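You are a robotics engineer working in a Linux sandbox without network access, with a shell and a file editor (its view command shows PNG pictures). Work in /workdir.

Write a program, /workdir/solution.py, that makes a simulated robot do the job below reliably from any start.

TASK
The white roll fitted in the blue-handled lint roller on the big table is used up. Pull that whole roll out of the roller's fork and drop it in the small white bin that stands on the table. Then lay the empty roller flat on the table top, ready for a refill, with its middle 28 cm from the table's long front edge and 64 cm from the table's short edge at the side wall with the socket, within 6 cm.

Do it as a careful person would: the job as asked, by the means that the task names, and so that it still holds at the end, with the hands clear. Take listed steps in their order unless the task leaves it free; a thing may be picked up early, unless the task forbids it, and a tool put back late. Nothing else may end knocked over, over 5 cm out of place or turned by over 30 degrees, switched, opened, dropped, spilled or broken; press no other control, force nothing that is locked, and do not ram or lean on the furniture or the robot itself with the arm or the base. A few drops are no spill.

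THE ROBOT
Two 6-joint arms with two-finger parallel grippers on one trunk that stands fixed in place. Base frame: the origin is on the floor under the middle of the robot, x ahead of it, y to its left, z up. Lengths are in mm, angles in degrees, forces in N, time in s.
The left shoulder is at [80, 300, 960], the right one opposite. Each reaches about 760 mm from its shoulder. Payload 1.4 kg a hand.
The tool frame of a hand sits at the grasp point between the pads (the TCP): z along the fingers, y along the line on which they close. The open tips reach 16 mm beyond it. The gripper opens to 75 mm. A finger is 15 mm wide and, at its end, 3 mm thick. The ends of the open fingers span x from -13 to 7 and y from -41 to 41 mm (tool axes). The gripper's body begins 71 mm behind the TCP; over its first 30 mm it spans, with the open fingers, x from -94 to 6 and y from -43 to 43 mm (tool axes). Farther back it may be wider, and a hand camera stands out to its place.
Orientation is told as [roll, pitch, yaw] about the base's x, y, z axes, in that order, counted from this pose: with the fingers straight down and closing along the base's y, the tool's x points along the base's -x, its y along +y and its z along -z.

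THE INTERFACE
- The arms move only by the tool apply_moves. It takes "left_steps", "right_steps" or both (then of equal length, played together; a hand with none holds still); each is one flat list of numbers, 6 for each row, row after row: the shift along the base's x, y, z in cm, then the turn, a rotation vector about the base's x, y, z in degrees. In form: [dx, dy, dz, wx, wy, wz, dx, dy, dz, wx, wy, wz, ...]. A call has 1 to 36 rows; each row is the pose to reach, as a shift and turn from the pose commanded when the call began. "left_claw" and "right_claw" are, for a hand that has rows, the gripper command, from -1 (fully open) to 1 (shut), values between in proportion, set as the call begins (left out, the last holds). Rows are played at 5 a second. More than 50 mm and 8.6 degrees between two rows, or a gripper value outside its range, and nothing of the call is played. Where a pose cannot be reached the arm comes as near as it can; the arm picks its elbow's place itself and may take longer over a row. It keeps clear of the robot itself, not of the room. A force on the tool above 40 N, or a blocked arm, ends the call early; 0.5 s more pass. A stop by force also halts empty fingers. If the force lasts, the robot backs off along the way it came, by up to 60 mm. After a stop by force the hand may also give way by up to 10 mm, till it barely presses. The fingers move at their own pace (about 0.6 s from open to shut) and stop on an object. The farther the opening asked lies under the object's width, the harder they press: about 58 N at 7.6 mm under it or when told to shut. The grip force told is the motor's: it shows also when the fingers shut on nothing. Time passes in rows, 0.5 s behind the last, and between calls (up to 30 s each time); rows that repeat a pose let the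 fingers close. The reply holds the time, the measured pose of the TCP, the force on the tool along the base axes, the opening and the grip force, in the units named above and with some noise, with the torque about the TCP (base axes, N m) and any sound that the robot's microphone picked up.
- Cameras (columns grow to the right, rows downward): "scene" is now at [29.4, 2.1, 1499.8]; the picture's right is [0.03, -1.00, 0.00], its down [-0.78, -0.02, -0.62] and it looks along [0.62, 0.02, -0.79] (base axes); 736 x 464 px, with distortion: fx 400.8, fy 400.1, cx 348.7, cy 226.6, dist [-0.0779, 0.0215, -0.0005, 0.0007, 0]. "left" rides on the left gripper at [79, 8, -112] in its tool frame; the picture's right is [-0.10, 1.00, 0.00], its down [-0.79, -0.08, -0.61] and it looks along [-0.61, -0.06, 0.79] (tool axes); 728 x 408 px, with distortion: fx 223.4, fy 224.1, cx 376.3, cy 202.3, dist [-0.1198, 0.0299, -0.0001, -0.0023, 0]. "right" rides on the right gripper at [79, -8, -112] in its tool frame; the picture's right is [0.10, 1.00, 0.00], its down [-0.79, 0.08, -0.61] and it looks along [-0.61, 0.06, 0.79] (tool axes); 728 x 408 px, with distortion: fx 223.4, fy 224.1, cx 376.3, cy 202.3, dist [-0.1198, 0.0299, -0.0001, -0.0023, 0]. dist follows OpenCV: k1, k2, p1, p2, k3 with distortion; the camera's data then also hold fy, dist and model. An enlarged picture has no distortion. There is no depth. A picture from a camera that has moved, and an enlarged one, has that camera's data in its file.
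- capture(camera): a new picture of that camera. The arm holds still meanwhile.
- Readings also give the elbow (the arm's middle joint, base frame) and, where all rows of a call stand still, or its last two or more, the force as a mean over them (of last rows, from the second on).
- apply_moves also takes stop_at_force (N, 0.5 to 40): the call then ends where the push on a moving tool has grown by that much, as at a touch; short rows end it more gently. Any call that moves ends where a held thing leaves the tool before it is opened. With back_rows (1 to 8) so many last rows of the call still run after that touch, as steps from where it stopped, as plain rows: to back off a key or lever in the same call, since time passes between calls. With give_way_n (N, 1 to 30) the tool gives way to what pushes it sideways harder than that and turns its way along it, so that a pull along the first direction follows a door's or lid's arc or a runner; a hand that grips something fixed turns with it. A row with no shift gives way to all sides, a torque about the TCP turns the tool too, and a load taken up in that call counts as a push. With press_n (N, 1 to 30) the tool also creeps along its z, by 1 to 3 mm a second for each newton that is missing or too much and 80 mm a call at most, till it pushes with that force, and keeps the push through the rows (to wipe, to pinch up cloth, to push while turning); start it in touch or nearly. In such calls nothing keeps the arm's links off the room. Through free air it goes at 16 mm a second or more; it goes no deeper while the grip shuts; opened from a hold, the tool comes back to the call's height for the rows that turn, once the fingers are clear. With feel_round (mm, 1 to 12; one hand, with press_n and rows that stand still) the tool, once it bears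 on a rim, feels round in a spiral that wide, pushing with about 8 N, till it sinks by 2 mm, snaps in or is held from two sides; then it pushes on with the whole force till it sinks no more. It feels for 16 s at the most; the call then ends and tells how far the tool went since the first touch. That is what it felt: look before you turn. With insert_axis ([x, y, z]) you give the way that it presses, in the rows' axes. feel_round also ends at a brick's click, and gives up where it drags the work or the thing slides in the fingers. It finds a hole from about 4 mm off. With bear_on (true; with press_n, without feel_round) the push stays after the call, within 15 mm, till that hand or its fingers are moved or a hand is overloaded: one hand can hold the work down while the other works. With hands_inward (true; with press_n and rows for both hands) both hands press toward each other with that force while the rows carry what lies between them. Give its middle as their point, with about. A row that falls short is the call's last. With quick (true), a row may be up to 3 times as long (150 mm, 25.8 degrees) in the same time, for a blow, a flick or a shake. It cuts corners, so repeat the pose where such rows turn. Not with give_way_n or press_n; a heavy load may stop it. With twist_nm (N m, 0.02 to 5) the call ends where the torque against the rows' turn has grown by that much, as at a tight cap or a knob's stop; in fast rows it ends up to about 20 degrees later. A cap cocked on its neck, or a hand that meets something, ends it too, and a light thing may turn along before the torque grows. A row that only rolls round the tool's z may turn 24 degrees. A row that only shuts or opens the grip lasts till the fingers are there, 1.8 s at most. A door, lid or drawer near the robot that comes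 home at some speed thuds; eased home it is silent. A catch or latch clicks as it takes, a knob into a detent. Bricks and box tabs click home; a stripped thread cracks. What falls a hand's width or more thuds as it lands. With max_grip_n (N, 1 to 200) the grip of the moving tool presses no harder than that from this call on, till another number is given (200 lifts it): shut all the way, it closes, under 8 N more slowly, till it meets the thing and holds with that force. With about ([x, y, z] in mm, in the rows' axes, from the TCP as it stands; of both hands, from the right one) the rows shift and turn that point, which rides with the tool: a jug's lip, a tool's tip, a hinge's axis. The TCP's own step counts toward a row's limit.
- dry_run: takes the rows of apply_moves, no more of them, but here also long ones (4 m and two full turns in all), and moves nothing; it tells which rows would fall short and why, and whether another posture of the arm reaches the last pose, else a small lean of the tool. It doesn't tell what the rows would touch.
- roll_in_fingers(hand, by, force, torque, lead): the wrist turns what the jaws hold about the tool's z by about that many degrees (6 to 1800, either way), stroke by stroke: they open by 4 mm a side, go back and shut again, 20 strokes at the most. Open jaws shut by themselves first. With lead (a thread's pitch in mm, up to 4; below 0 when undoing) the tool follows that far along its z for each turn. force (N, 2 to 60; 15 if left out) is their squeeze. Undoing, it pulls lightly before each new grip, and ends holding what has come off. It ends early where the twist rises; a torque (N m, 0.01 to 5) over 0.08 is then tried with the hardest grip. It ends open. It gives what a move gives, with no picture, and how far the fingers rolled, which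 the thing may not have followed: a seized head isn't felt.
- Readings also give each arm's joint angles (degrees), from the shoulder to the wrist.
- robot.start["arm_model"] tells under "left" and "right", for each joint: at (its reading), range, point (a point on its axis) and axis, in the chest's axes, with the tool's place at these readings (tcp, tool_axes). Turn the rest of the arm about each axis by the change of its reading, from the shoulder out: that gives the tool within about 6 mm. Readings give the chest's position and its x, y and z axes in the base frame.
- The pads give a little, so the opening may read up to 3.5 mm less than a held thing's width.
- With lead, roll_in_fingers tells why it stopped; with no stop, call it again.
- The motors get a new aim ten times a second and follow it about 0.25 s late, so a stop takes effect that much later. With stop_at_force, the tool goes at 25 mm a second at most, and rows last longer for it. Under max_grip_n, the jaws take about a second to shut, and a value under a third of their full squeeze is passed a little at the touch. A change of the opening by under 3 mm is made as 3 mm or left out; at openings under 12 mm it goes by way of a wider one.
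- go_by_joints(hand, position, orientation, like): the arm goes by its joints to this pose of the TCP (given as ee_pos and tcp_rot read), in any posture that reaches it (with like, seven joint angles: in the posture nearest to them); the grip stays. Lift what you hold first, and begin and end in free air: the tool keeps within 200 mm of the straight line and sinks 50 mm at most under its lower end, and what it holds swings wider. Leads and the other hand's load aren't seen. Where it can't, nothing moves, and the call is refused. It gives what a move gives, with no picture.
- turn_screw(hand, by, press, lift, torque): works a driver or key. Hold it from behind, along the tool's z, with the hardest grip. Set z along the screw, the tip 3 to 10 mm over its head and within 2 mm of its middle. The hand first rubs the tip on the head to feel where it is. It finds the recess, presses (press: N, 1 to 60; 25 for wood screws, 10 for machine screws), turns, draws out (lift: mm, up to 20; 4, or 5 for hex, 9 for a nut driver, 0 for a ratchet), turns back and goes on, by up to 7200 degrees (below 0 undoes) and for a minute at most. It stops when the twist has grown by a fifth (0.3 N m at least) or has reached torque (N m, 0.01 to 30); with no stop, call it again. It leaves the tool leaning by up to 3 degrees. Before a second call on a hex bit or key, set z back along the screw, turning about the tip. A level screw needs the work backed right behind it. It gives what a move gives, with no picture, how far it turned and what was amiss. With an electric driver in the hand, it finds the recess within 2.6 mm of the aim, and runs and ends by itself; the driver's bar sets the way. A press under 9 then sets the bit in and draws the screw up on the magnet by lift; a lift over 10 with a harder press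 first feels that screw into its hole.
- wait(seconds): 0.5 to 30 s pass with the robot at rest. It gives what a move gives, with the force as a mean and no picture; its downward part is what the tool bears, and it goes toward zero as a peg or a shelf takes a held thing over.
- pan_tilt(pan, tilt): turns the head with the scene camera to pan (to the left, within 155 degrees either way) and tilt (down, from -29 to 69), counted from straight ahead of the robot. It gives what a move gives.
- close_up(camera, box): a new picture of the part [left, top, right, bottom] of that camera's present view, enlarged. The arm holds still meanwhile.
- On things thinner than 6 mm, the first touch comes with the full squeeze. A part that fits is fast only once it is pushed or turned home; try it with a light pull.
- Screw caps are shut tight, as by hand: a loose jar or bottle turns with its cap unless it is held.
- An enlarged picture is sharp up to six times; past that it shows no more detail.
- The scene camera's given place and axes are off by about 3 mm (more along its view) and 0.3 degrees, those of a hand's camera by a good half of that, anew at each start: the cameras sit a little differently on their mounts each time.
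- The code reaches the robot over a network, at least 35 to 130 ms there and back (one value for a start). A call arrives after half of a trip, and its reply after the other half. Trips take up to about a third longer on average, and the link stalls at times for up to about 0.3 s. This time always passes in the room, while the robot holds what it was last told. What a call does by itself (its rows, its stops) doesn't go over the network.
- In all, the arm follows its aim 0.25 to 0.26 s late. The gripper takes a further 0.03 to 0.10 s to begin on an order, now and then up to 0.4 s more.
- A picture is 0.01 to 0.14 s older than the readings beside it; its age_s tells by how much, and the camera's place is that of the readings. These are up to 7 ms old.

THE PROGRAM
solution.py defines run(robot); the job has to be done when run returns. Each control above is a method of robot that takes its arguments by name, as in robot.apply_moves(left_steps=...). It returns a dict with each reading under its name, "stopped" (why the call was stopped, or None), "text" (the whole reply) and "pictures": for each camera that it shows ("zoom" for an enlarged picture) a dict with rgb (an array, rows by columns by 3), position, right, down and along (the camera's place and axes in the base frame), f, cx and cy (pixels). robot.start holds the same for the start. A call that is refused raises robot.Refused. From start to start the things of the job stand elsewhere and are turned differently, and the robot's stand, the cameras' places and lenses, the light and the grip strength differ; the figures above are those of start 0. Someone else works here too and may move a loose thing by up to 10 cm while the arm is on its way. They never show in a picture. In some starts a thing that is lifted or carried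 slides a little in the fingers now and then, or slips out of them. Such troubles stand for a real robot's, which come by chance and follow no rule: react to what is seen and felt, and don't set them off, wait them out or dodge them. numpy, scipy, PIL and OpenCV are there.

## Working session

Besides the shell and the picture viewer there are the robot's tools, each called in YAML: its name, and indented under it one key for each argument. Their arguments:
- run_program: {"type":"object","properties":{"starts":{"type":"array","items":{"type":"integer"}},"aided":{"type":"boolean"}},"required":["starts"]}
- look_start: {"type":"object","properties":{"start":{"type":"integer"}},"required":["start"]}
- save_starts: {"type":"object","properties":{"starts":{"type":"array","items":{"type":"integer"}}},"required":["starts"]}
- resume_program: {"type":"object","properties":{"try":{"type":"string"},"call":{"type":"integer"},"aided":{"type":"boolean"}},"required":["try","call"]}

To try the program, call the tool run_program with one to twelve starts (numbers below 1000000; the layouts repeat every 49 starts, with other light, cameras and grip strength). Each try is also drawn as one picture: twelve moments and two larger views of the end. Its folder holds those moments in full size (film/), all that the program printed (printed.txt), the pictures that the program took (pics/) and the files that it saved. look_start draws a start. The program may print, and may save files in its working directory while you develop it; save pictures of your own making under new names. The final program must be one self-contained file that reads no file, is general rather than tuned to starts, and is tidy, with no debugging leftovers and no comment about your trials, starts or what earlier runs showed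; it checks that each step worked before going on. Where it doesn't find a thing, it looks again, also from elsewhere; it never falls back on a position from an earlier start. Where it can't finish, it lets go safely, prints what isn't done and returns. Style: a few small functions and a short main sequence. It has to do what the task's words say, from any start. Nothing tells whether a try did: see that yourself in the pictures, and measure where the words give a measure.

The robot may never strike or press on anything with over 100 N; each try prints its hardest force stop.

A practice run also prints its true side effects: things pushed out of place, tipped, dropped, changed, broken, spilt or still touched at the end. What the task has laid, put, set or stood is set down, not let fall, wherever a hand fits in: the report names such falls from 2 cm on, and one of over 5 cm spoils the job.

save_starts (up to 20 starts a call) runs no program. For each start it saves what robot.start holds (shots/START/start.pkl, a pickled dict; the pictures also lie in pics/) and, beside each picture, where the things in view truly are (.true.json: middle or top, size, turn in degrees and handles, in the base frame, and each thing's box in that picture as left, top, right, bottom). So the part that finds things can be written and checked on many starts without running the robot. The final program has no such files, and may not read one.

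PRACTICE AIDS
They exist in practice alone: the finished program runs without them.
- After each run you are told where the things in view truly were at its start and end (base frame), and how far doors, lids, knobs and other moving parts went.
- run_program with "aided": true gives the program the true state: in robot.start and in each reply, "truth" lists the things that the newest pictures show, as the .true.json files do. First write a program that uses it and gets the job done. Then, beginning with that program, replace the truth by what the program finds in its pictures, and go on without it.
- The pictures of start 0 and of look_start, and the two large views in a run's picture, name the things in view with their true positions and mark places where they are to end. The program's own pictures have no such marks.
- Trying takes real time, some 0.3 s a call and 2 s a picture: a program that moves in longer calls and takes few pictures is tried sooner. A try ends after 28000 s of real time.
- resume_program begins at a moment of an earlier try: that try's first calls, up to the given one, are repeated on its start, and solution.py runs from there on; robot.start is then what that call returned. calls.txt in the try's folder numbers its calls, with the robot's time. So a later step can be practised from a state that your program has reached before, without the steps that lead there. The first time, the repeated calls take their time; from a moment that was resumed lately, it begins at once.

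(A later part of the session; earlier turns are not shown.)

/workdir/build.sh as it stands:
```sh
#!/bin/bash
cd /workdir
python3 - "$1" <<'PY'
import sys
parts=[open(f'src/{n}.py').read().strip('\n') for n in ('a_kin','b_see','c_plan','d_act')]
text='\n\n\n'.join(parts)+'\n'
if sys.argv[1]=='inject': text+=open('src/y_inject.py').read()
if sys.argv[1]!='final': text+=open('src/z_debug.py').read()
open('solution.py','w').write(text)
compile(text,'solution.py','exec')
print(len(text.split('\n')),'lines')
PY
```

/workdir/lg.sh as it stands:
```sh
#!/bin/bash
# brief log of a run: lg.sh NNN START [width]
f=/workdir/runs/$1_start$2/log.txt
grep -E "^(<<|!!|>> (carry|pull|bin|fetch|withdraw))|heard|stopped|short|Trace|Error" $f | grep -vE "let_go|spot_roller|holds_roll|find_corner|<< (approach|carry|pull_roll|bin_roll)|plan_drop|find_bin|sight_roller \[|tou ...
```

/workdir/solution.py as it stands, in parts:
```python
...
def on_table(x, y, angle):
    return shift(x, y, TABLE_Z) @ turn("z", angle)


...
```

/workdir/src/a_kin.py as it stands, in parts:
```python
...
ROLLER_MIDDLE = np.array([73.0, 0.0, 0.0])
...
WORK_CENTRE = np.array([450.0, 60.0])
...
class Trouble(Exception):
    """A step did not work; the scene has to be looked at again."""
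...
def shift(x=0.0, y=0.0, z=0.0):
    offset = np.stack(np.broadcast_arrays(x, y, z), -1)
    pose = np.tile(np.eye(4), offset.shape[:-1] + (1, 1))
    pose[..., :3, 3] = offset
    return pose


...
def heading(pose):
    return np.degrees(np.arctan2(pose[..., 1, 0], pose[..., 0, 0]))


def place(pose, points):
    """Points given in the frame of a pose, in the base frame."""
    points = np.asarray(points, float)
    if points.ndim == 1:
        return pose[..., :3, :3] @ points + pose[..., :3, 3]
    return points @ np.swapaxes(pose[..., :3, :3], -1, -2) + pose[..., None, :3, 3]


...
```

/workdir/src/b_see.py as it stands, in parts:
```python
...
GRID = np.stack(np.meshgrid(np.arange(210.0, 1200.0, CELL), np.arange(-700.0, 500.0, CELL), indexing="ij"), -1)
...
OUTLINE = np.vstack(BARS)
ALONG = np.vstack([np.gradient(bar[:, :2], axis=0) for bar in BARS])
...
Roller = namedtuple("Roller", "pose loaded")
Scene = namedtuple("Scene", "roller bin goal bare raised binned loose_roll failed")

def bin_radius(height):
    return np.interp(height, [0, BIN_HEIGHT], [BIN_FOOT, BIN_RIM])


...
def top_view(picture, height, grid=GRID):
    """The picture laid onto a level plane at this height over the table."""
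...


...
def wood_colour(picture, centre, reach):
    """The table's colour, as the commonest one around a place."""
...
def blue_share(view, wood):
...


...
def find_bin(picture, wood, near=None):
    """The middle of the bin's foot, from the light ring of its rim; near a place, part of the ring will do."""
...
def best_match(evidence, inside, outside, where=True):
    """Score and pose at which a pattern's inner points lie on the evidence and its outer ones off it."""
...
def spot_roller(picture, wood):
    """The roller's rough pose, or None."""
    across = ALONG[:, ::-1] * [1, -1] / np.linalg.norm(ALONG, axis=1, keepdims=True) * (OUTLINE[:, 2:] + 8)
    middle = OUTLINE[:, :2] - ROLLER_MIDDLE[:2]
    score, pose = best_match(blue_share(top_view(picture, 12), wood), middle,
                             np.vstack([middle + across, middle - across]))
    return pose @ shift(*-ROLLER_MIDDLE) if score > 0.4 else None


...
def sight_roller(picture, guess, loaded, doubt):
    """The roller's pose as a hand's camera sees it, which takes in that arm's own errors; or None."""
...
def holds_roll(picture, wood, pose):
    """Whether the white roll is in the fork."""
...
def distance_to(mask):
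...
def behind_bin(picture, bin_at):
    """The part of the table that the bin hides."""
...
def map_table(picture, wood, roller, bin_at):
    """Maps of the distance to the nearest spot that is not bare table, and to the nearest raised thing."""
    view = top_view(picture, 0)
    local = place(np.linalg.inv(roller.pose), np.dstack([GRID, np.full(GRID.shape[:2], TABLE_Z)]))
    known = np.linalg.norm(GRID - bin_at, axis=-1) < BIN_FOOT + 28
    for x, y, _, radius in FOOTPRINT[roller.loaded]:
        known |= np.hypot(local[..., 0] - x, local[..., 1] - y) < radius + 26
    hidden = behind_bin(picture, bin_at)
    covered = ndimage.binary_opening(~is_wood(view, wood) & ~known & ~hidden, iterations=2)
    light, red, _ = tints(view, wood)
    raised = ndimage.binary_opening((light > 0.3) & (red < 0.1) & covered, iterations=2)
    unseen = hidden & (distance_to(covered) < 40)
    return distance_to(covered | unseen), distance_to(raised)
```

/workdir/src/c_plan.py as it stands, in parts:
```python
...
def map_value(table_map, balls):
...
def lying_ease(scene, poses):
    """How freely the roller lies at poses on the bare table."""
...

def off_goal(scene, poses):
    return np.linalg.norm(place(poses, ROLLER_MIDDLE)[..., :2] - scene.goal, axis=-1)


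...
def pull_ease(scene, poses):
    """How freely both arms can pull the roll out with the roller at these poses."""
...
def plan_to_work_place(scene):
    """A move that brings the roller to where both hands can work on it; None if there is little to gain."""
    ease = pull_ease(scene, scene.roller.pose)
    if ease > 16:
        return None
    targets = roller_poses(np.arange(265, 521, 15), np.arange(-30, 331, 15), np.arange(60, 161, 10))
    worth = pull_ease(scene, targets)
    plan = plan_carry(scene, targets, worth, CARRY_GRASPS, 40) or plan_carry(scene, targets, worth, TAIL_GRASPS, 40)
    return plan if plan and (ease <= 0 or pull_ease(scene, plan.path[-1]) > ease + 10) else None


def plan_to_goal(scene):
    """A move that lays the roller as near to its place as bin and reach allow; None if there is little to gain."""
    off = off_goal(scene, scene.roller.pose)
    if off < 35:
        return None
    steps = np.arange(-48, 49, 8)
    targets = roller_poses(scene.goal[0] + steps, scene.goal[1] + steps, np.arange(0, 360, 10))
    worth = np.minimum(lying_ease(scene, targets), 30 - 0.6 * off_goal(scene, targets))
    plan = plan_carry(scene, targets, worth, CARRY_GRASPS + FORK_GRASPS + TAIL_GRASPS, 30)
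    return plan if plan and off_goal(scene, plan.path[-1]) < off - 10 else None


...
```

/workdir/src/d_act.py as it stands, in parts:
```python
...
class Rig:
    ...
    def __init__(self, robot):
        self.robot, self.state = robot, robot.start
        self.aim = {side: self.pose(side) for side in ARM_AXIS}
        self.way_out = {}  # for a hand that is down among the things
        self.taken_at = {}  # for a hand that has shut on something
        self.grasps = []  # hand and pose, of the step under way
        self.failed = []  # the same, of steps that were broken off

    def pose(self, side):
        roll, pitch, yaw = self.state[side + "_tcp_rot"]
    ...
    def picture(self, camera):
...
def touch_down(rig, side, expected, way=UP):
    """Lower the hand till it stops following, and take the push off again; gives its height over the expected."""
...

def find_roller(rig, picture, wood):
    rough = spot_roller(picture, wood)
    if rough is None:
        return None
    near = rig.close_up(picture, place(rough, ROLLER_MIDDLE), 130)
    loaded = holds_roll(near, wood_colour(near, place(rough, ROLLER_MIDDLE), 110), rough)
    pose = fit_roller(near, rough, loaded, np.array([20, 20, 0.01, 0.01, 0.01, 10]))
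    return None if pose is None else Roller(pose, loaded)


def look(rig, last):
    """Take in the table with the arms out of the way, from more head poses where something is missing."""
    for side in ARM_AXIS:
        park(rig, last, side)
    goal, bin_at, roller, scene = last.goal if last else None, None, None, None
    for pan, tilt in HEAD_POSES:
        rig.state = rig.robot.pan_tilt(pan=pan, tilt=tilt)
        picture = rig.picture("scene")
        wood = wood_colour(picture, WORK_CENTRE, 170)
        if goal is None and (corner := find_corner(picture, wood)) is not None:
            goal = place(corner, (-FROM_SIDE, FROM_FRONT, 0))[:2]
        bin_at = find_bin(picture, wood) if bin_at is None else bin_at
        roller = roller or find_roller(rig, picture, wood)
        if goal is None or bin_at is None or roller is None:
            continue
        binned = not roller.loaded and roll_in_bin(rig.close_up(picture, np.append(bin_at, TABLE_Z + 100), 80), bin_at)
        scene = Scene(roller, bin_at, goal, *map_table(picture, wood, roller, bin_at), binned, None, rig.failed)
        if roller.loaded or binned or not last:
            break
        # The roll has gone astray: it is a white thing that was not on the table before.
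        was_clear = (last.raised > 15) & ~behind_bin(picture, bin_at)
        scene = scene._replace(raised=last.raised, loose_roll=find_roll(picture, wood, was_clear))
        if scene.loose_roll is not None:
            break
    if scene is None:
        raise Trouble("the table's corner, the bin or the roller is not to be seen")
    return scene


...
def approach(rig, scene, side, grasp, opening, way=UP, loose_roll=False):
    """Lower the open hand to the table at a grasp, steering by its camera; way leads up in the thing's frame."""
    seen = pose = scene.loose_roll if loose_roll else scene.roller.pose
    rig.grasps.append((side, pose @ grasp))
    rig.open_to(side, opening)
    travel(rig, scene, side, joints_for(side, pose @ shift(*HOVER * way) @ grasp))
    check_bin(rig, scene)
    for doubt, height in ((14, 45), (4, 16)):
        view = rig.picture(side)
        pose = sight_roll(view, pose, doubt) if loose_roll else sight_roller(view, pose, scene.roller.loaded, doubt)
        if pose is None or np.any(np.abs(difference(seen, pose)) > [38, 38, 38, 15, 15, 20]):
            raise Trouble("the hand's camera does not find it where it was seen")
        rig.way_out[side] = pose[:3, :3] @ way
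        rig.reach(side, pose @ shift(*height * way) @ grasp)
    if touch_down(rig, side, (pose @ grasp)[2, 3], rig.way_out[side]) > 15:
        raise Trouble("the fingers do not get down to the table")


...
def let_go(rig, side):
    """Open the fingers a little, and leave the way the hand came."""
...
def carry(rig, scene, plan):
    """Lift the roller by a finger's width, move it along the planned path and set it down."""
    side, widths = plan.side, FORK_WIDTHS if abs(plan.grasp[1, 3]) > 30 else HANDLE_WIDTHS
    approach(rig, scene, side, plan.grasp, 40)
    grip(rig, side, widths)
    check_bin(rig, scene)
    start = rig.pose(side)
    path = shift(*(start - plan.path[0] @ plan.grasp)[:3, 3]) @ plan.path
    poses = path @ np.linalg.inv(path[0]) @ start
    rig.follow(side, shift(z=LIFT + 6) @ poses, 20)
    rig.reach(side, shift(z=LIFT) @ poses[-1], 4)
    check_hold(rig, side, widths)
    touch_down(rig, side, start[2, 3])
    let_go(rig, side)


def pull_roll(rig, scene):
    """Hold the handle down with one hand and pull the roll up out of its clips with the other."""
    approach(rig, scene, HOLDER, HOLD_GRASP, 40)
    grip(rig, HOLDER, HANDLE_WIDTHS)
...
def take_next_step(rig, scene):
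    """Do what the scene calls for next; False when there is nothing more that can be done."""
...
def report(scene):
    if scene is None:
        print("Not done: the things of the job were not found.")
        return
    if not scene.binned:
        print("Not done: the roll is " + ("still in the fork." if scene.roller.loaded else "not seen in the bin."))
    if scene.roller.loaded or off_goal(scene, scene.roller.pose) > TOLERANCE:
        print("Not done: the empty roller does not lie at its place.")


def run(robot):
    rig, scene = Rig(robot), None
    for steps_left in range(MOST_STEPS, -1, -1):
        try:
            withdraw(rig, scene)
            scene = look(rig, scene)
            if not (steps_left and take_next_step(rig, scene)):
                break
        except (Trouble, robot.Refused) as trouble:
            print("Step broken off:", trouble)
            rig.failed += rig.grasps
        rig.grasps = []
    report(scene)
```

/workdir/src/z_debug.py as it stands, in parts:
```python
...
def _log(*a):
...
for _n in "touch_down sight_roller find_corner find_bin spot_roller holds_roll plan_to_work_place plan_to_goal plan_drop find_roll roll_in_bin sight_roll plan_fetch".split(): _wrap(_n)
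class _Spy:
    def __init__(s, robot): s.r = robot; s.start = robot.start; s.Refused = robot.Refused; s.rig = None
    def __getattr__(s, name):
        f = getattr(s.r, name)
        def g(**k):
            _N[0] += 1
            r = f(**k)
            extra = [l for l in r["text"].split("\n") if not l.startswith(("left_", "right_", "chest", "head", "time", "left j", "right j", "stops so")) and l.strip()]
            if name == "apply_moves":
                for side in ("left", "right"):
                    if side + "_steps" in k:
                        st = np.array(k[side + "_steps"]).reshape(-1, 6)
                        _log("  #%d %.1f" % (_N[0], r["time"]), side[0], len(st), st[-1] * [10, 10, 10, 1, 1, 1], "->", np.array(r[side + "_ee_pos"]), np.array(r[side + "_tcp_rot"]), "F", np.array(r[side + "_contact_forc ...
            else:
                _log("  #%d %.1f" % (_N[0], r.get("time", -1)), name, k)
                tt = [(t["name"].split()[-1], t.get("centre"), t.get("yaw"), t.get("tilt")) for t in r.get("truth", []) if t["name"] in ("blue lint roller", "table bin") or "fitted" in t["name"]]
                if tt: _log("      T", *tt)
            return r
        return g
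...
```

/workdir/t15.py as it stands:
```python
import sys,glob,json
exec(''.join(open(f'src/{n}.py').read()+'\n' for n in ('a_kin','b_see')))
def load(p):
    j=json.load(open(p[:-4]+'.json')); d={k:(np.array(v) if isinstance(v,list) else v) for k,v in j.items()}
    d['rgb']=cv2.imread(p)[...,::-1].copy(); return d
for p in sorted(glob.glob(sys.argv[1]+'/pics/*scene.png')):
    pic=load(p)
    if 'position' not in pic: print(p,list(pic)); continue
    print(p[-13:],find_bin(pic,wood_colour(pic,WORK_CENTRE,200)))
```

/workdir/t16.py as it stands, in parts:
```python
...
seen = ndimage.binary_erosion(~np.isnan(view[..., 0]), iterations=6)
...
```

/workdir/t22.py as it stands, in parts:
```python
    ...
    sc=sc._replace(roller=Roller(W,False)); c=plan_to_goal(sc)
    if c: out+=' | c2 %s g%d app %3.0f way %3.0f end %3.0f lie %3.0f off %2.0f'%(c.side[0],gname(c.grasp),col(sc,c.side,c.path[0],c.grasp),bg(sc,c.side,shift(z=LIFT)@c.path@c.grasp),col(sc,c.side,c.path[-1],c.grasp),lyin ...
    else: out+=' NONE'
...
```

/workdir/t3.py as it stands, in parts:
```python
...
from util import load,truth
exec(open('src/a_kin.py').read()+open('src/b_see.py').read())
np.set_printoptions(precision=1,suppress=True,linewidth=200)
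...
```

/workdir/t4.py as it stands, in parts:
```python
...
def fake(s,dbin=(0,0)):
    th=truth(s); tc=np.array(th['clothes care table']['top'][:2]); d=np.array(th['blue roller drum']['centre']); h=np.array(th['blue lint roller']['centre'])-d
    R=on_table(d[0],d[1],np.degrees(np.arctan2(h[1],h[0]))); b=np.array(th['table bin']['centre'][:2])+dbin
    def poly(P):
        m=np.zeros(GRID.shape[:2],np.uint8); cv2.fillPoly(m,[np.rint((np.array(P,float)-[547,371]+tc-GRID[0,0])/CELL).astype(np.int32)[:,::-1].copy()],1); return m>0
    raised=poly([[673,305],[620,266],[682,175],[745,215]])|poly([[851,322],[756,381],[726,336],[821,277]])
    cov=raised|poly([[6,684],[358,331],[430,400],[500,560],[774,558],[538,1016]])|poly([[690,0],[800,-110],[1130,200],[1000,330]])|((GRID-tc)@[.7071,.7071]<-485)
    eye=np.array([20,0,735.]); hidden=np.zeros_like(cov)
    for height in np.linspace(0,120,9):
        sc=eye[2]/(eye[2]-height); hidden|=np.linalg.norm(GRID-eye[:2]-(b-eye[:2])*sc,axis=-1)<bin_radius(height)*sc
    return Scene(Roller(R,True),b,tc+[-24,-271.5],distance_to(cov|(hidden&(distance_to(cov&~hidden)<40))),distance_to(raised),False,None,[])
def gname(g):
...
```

```bash
cd /workdir && ./lg.sh 031 1009 | head -14; ./lg.sh 031 266; ./lg.sh 031 288; python3 t15.py runs/031_start266 | tr '\n' ' '; echo; python3 t15.py runs/031_start288| tr '\n' ' '; ls runs/031_start1009/pics | grep scene.png | tr '\n' ' '; cat moved.py
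```

```text
<< look Scene(rol [472.5 226.4 140.9] loaded True mid [415.8 272.5] bin [446.  36.] goal [520.8  98. ] binned False loose None)
<< plan_to_work_place Carry(left grasp [ 70.   0.  16. 180.   0.  -0.] to mid [280. 270.] hd 100 n 10)
>> carry []
<< look Scene(rol [293.5 194.9  99.5] loaded True mid [281.5 266.9] bin [446.  36.] goal [520.8  98. ] binned False loose None)
<< plan_to_work_place None
>> pull_roll []
  #100 119.3 r gap 38.4  ['heard: pop']
>> bin_roll ['right']
<< look Scene(rol [293.8 193.3  99.3] loaded False mid [282.  265.3] bin [446.  38.] goal [520.8  98. ] binned True loose None)
<< plan_to_goal Carry(left grasp [ 18.9 -54.9  17.4 180.   30.    8. ] to mid [520.8  90. ] hd 140 n 20)
>> carry []
!! look Trouble("the table's corner, the bin or the roller is not to be seen")
!! look Trouble("the table's corner, the bin or the roller is not to be seen")
!! look Trouble("the table's corner, the bin or the roller is not to be seen")
<< look Scene(rol [402.1  34.4 148.8] loaded True mid [339.6  72.3] bin [538.  -6.] goal [516.7  25.8] binned False loose None)
<< plan_to_work_place Carry(left grasp [ 70.   0.  16. 180.   0.  -0.] to mid [340. 120.] hd 80 n 12)
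>> carry []
<< look Scene(rol [325.8  46.4  80. ] loaded True mid [338.5 118.3] bin [538.  -6.] goal [516.7  25.8] binned False loose None)
<< plan_to_work_place None
>> pull_roll []
  #96 114.7 r gap 38.1  ['heard: pop']
>> bin_roll ['right']
<< look Scene(rol [323.   45.6  80.7] loaded False mid [334.8 117.7] bin [538.  -4.] goal [516.7  25.8] binned True loose None)
<< plan_to_goal Carry(left grasp [ 14. -56.  16. 180.   0.   8.] to mid [492.7  49.8] hd -120 n 27)
>> carry []
<< look Scene(rol [ 532.9  100.8 -119.4] loaded False mid [497.   37.2] bin [542.  -8.] goal [516.7  25.8] binned True loose None)
<< plan_to_goal None
<< look Scene(rol [404.1  24.  133.7] loaded True mid [353.7  76.8] bin [536. -50.] goal [546.1 -11.5] binned False loose None)
<< plan_to_work_place Carry(left grasp [ 70.   0.  16. 180.   0.  -0.] to mid [340.  90.] hd 80 n 9)
>> carry []
<< look Scene(rol [330.7  12.3  80.4] loaded True mid [342.9  84.3] bin [536. -50.] goal [546.1 -11.5] binned False loose None)
<< plan_to_work_place None
>> pull_roll []
  #97 119.4 l gap 17.7  ['heard: pop']
>> bin_roll ['right']
  #114 148.5 r gap 53.0  ['heard: thud']
<< look Scene(rol [325.   12.7  81.7] loaded False mid [335.6  84.9] bin [536. -50.] goal [546.1 -11.5] binned True loose None)
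<< plan_to_goal Carry(left grasp [ 18.9 -54.9  17.4 180.   30.    8. ] to mid [546.1  20.5] hd -170 n 19)
>> carry []
<< look Scene(rol [ 613.5   15.7 -172.7] loaded False mid [541.1   6.4] bin [534. -54.] goal [546.1 -11.5] binned True loose None)
<< plan_to_goal None
000_scene.png [540.  -6.] 005_scene.png [538.  -6.] 011_scene.png None 028_scene.png [538.  -6.] 049_scene.png [538.  -6.] 057_scene.png [538.  -6.] 078_scene.png [538.  -4.] 125_scene.png None 135_scene.png [538.  -4.] 142_scene.png None 162_scene.png [538.  -4.] 187_scene.png [542.  -8.] 
000_scene.png [540. -54.] 005_scene.png [536. -50.] 008_scene.png [536. -50.] 010_scene.png [536. -52.] 015_scene.png [536. -52.] 031_scene.png [536. -52.] 052_scene.png [536. -50.] 058_scene.png [536. -50.] 082_scene.png [536. -50.] 128_scene.png [536. -50.] 139_scene.png [536. -50.] 146_scene.png [536. -50.] 163_scene.png [538. -50.] 187_scene.png [534. -54.] 000_scene.png 005_scene.png 011_scene.png 030_scene.png 053_scene.png 061_scene.png 087_scene.png 130_scene.png 141_scene.png 149_scene.png 164_scene.png 186_scene.png 188_scene.png 190_scene.png 192_scene.png 194_scene.png 196_scene.png 198_scene.png 200_scene.png 202_scene.png 204_scene.png 206_scene.png 208_scene.png 210_scene.png 212_scene.png 214_scene.png 216_scene.png 218_scene.png 220_scene.png 222_scene.png 224_scene.png 226_scene.png 228_scene.png 230_scene.png 232_scene.png 234_scene.png 236_scene.png 238_scene.png 240_scene.png 242_scene.png 244_scene.png 246_scene.png 248_scene.png 250_scene.png 252_scene.png 254_scene.png 256_scene.png 258_scene.png 260_scene.png 262_scene.png 264_scene.png 266_scene.png 268_scene.png 270_scene.png 272_scene.png 274_scene.png 276_scene.png 278_scene.png 280_scene.png 282_scene.png 284_scene.png import re,glob,sys,ast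,numpy as np
for f in sorted(glob.glob('runs/0[12]*/log.txt')):
    L=open(f).read().split('\n'); last={}
    for i,l in enumerate(L):
        if l.startswith('      T'):
            for m in re.finditer(r"\('(\w+)', (\[[^]]*\])",l):
                n,c=m[1],np.array(ast.literal_eval(m[2]))
                if n=='bin' and n in last and np.linalg.norm(c-last[n][0])>25:
                    print(f,n,last[n][0],c)
                    for k in L[last[n][1]:i]:
                        if k.startswith('  #') or k.startswith('>>'): print('   ',re.sub(r'\[[^]]*\] ->','->',k)[:70])
                last[n]=(c,i)
```

View /workdir/runs/031_start1009/pics/186_scene.png

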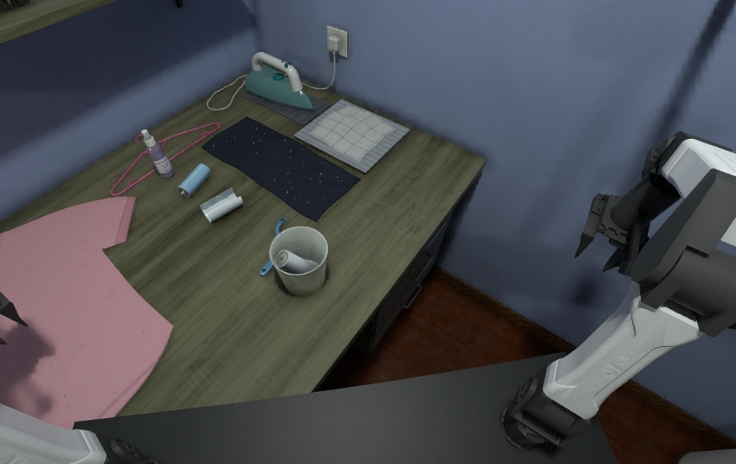

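```bash
cd /workdir && cat > t25.py <<'E'
import re,glob,numpy as np
n=0
for f in sorted(glob.glob('runs/0[123]*/log.txt')):
    L=[l for l in open(f) if l.startswith('<< look') or l.startswith('>> ') or l.startswith('!!')]
    if len(L)<8: continue
    n+=1; lb=None; lr=None; acts=[]
    for l in L:
        m=re.search(r'mid \[([^]]*)\] bin \[([^]]*)\]',l)
        if not m:
            if not re.search('look|let_go|approach',l) or l.startswith('!!'): acts.append(l.strip()[:60])
            continue
        r,b=(np.array(x.split(),float) for x in m.groups())
        if lb is not None and np.linalg.norm(b-lb)>20: print(f[5:-8],'BIN',lb,b,acts[:2])
        if lr is not None and np.linalg.norm(r-lr)>20 and any('camera' in a for a in acts): print(f[5:-8],'ROL',lr,r,acts[:2])
        lb,lr,acts=b,r,[]
print(n)
E
python3 t25.py; ls shots/29 shots/29/pics
```

```text
018_start4 BIN [ 542. -216.] [ 540. -140.] ['>> carry []', "!! carry Trouble('the bin has been moved')"]
020_start29 BIN [442.  38.] [426. -28.] ['>> pull_roll []', ">> bin_roll ['right']"]
023_start55 BIN [ 576. -170.] [ 492. -150.] ['>> pull_roll []', ">> bin_roll ['right']"]
024_start111 BIN [ 492. -202.] [ 546. -276.] ['>> pull_roll []', "!! approach Trouble('the bin has been moved')"]
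80
shots/29:
pics
start.pkl

shots/29/pics:
000_left.json
000_left.png
000_left.true.json
000_right.json
000_right.png
000_right.true.json
000_scene.json
000_scene.png
000_scene.true.json
```

View /workdir/runs/031_start1009/pics/000_left.png

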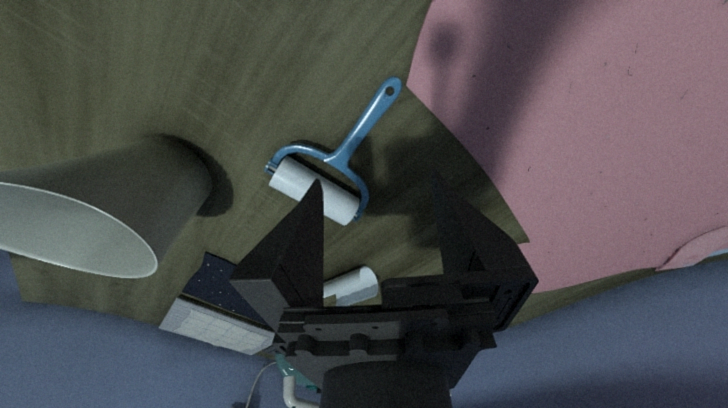

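```bash
cd /workdir && cat > t26.py <<'E'
import sys,glob,json,re
exec(''.join(open(f'src/{n}.py').read()+'\n' for n in ('a_kin','b_see','c_plan')))
def load(p):
    j=json.load(open(p[:-4]+'.json')); d={k:(np.array(v) if isinstance(v,list) else v) for k,v in j.items()}
    d['rgb']=cv2.imread(p)[...,::-1].copy(); return d
np.set_printoptions(precision=0,suppress=True)
for d in sorted(glob.glob('runs/02[5-9]_*')+glob.glob('runs/031_*')):
    s=int(d.split('start')[1])%49
    if s not in (1,13,14,20,21,23,29,33,35,42,43,46,47): continue
    P=sorted(glob.glob(d+'/pics/*scene.png')); p=P[-1] if len(P)<30 else P[-5]
    pic=load(p); wood=wood_colour(pic,WORK_CENTRE,170); b=find_bin(pic,wood)
    if b is None: continue
    across = ALONG[:, ::-1] * [1, -1] / np.linalg.norm(ALONG, axis=1, keepdims=True) * (OUTLINE[:, 2:] + 8)
    middle = OUTLINE[:, :2] - ROLLER_MIDDLE[:2]
    ev=blue_share(top_view(pic, 12), wood)
    score, pose = best_match(ev, middle, np.vstack([middle + across, middle - across]))
    far=np.linalg.norm(GRID-pose[:2,3],axis=-1)>150
    s2,p2=best_match(ev, middle, np.vstack([middle + across, middle - across]),far)
    pose=pose@shift(*-ROLLER_MIDDLE)
    print(d[5:],s,'score %.2f hid %.2f'%(score,map_value(behind_bin(pic,b),place(pose,OUTLINE)).mean()),place(pose,ROLLER_MIDDLE)[:2],'%.0f'%heading(pose),'other %.2f'%s2,p2[:2,3])
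E
python3 t26.py
```

```text
025_start170 23 score 0.78 hid 0.00 [568.  40.] 140 other 0.18 [722.  32.]
026_start231 35 score 0.98 hid 0.00 [568.  54.] 0 other 0.21 [1170.   -4.]
027_start242 46 score 0.92 hid 0.00 [560.   2.] -10 other 0.19 [1180.  -42.]
027_start243 47 score 1.00 hid 0.00 [524.  86.] 130 other 0.21 [678.  56.]
028_start1000 20 score 0.92 hid 0.00 [510.  34.] -130 other 0.23 [1170.   32.]
028_start1001 21 score 0.74 hid 0.19 [500.  48.] -120 other 0.23 [1170.   34.]
028_start1013 33 score 0.61 hid 0.30 [522.  36.] 180 other 0.23 [1170.   34.]
028_start1015 35 score 1.02 hid 0.00 [564.  58.] 0 other 0.20 [1170.   -2.]
028_start1022 42 score 0.84 hid 0.22 [504.  68.] -75 other 0.19 [1170.   96.]
028_start1023 43 score 0.61 hid 0.30 [550.  18.] -160 other 0.20 [1170.  -78.]
029_start1022 42 score 0.70 hid 0.33 [490.  60.] -80 other 0.21 [1174.  108.]
031_start1009 29 score 0.30 hid 0.74 [524.  86.] 140 other 0.21 [1170.   94.]
031_start1022 42 score 0.75 hid 0.30 [490.  70.] 140 other 0.24 [640.  64.]
031_start265 20 score 0.92 hid 0.00 [504.  40.] -130 other 0.21 [1170.   42.]
031_start266 21 score 0.86 hid 0.15 [496.  40.] -120 other 0.22 [1170.   32.]
031_start274 29 score 0.33 hid 0.74 [524.  86.] 140 other 0.23 [1170.   96.]
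031_start278 33 score 0.71 hid 0.22 [516.  48.] -25 other 0.24 [1170.   36.]
031_start287 42 score 0.67 hid 0.33 [492.  42.] -65 other 0.22 [1170.  106.]
031_start288 43 score 0.63 hid 0.30 [538.   6.] -175 other 0.24 [1170.  -44.]
```

```bash
cd /workdir && python3 - <<'E'
p='src/b_see.py'; s=open(p).read()
s=s.replace('"roller bin goal bare raised binned loose_roll failed"','"roller bin goal bare raised hidden binned loose_roll failed"')
s=s.replace("return pose @ shift(*-ROLLER_MIDDLE) if score > 0.4 else None","return pose @ shift(*-ROLLER_MIDDLE) if score > 0.33 else None")
s=s.replace('''    """Maps of the distance to the nearest spot that is not bare table, and to the nearest raised thing."""''',
'''    """Maps of the distance to what is not bare table, of that to raised things, and of what the bin hides."""''')
s=s.replace("    return distance_to(covered | unseen), distance_to(raised)\n","    return distance_to(covered | unseen), distance_to(raised), hidden\n")
open(p,'w').write(s)
p='src/c_plan.py'; s=open(p).read()
s=s.replace('''def off_goal(scene, poses):''','''def viewing_ease(scene, poses):
    """How well the roller can be checked at poses; behind the bin is a last resort."""
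    return np.maximum(50 - 100 * map_value(scene.hidden, place(poses, OUTLINE)).mean(-1), 2)


def off_goal(scene, poses):''')
s=s.replace("    worth = pull_ease(scene, targets)\n","    worth = np.minimum(pull_ease(scene, targets), viewing_ease(scene, targets))\n")
s=s.replace("    worth = np.minimum(lying_ease(scene, targets), 30 - 0.6 * off_goal(scene, targets))\n",
"    worth = np.min([lying_ease(scene, targets), viewing_ease(scene, targets), 30 - 0.6 * off_goal(scene, targets)], 0)\n")
open(p,'w').write(s)
p='src/d_act.py'; s=open(p).read()
s=s.replace("was_clear = (last.raised > 15) & ~behind_bin(picture, bin_at)","was_clear = (last.raised > 15) & ~scene.hidden")
s=s.replace('''    if scene is None:
        raise Trouble("the table's corner, the bin or the roller is not to be seen")
    return scene
''','''    return scene
''')
s=s.replace('''    """Take in the table with the arms out of the way, from more head poses where something is missing."""''',
'''    """Take in the table with the arms out of the way, from more head poses where something is missing; or None."""''')
s=s.replace('''        print("Not done: the things of the job were not found.")''','''        print("Not done, or not to be checked: the table's corner, the bin or the roller is not to be seen.")''')
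s=s.replace("            if not (steps_left and take_next_step(rig, scene)):","            if not (scene and steps_left and take_next_step(rig, scene)):")
open(p,'w').write(s)
p='t4.py'; s=open(p).read()
s=s.replace("hidden|=np.linalg.norm(GRID-eye[:2]-(b-eye[:2])*sc,axis=-1)<bin_radius(height)*sc","hidden|=np.linalg.norm(GRID-eye[:2]-(b-eye[:2])*sc,axis=-1)<bin_radius(height)*sc+8")
s=s.replace("distance_to(raised),False,None,[])","distance_to(raised),hidden,False,None,[])")
open(p,'w').write(s)
p='t22.py'; s=open(p).read()
s=s.replace("off_goal(sc,c.path[-1]))","off_goal(sc,c.path[-1]))+' hd %4.0f view %2.0f'%(heading(c.path[-1]),viewing_ease(sc,c.path[-1]))")
open(p,'w').write(s)
E
python3 t22.py 1 13 14 20 21 23 29 33 35 42 43 46 47 5 31 41 | cut -c1-3,36-
```

```text
 1 | [310. 240.] 100 pe  41 hold 225 pull  73 | c2 l g0 app 143 way  33 end  33 lie  65 off  0 hd   50 view 50 0.5s
13 | [361.  33.]  62 pe  39 hold 165 pull  69 | c2 r g3 app 141 way  40 end  38 lie  67 off  0 hd   40 view 50 0.0s
14 | [325. 165.] 100 pe  53 hold 241 pull  89 | c2 l g0 app 147 way  42 end  42 lie  59 off  0 hd   60 view 50 0.4s
20 | [385. 150.]  70 pe  41 hold 131 pull  61 | c2 l g8 app 127 way  18 end  18 lie  21 off 23 hd   10 view 50 0.5s
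21 | [310. 195.] 100 pe  42 hold 196 pull  62 | c2 l g5 app  48 way  33 end  24 lie   8 off 36 hd -130 view 39 0.4s
23 | [370.  90.]  60 pe  44 hold 134 pull  64 | c2 l g4 app  62 way  39 end  44 lie  32 off  0 hd    0 view 50 0.4s
29 | [295. 285.]  90 pe  18 hold 185 pull  40 | c2 l g1 app 171 way  11 end  11 lie  28 off 25 hd  130 view 13 0.3s
33 | [310. 210.] 100 pe  36 hold 206 pull  58 | c2 l g9 app 121 way  37 end  35 lie  21 off 18 hd  180 view 20 0.4s
35 | [370. 180.]  70 pe  43 hold 185 pull  63 | c2 l g1 app 174 way  49 end  46 lie  33 off  0 hd  130 view 50 0.4s
42 | [295. 240.] 100 pe  25 hold 202 pull  52 | c2 l g6 app  82 way  56 end  62 lie  30 off  8 hd  -80 view 28 0.3s
43 | [325. 105.]  90 pe  42 hold 155 pull  60 | c2 l g9 app  68 way  27 end  25 lie  10 off 33 hd -170 view 20 0.5s
46 | [370. 120.]  60 pe  42 hold 188 pull 104 | c2 l g4 app 108 way  34 end  29 lie  28 off  0 hd  -70 view 50 0.4s
47 | [340. 210.] 100 pe  43 hold 214 pull  63 | c2 l g1 app 198 way  68 end  65 lie  35 off  0 hd  100 view 50 0.4s
 5 | [370.  90.]  60 pe  45 hold 228 pull 167 | c2 r g3 app 226 way  53 end  52 lie  37 off  0 hd   40 view 50 0.5s
31 | [461. 169.]  81 pe  20 hold 216 pull  65 | c2 l g12 app 108 way  78 end  75 lie  31 off  0 hd   -0 view 50 0.0s
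41 | [340. 210.]  80 pe  40 hold 206 pull  67 | c2 l g5 app  61 way  52 end  71 lie  40 off  0 hd -140 view 50 0.4s
```

```bash
cd /workdir && python3 - <<'E'
def sub(p,*pairs):
    s=open(p).read()
    for a,b in pairs:
        assert a in s,(p,a)
        s=s.replace(a,b)
    open(p,'w').write(s)
import shutil; shutil.copy('backup/src_a/b_see.py','src/b_see.py')
sub('src/c_plan.py',('''def viewing_ease(scene, poses):
    """How well the roller can be checked at poses; behind the bin is a last resort."""
    return np.maximum(50 - 100 * map_value(scene.hidden, place(poses, OUTLINE)).mean(-1), 2)


''',''),
("    worth = np.minimum(pull_ease(scene, targets), viewing_ease(scene, targets))\n","    worth = pull_ease(scene, targets)\n"),
("    worth = np.min([lying_ease(scene, targets), viewing_ease(scene, targets), 30 - 0.6 * off_goal(scene, targets)], 0)\n","    worth = np.minimum(lying_ease(scene, targets), 30 - 0.6 * off_goal(scene, targets))\n"))
sub('src/d_act.py',("~scene.hidden","~behind_bin(picture, bin_at)"),
('''        self.failed = []  # the same, of steps that were broken off
''','''        self.failed = []  # the same, of steps that were broken off
        self.laid = None  # the roller as a hand's camera saw it on leaving; the bin may hide it from the head
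'''),
('''def find_roller(rig, picture, wood):
''','''def find_roller(rig, picture, wood, emptied):
'''),
('''    loaded = holds_roll(near,''','''    loaded = not emptied and holds_roll(near,'''),
('''        roller = roller or find_roller(rig, picture, wood)
''','''        roller = roller or find_roller(rig, picture, wood, last and last.binned) or rig.laid
'''),
('''    seen = pose = scene.loose_roll if loose_roll else scene.roller.pose
''','''    seen = pose = scene.loose_roll if loose_roll else scene.roller.pose
    rig.laid = rig.laid if loose_roll else None
'''),
('''    touch_down(rig, side, start[2, 3])
    let_go(rig, side)
''','''    touch_down(rig, side, start[2, 3])
    let_go(rig, side)
    expected = poses[-1] @ np.linalg.inv(plan.grasp)
    if (seen := sight_roller(rig.picture(side), expected, scene.roller.loaded, 8)) is not None:
        pose = plan.path[-1] @ np.linalg.inv(expected) @ seen
        rig.laid = scene.roller._replace(pose=on_table(*pose[:2, 3], heading(pose)))
'''))
sub('t4.py',("distance_to(raised),hidden,False","distance_to(raised),False"),("*sc+8","*sc"))
sub('t22.py',("+' hd %4.0f view %2.0f'%(heading(c.path[-1]),viewing_ease(sc,c.path[-1]))","+' hd %4.0f'%heading(c.path[-1])"))
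s=open('src/z_debug.py').read()
s=s.replace("class _Spy:",'''_carry = carry
def carry(rig, scene, plan):
    _carry(rig, scene, plan)
    _log("<< laid", rig.laid and (place(rig.laid.pose, ROLLER_MIDDLE)[:2], round(float(heading(rig.laid.pose)))))
class _Spy:''')
open('src/z_debug.py','w').write(s)
E
./build.sh dev; grep -n "laid" solution.py
```

```text
1085 lines
198:    """The picture laid onto a level plane at this height over the table."""
692:        self.laid = None  # the roller as a hand's camera saw it on leaving; the bin may hide it from the head
824:        roller = roller or find_roller(rig, picture, wood, last and last.binned) or rig.laid
855:    rig.laid = rig.laid if loose_roll else None
924:        rig.laid = scene.roller._replace(pose=on_table(*pose[:2, 3], heading(pose)))
1059:    _log("<< laid", rig.laid and (place(rig.laid.pose, ROLLER_MIDDLE)[:2], round(float(heading(rig.laid.pose)))))
```

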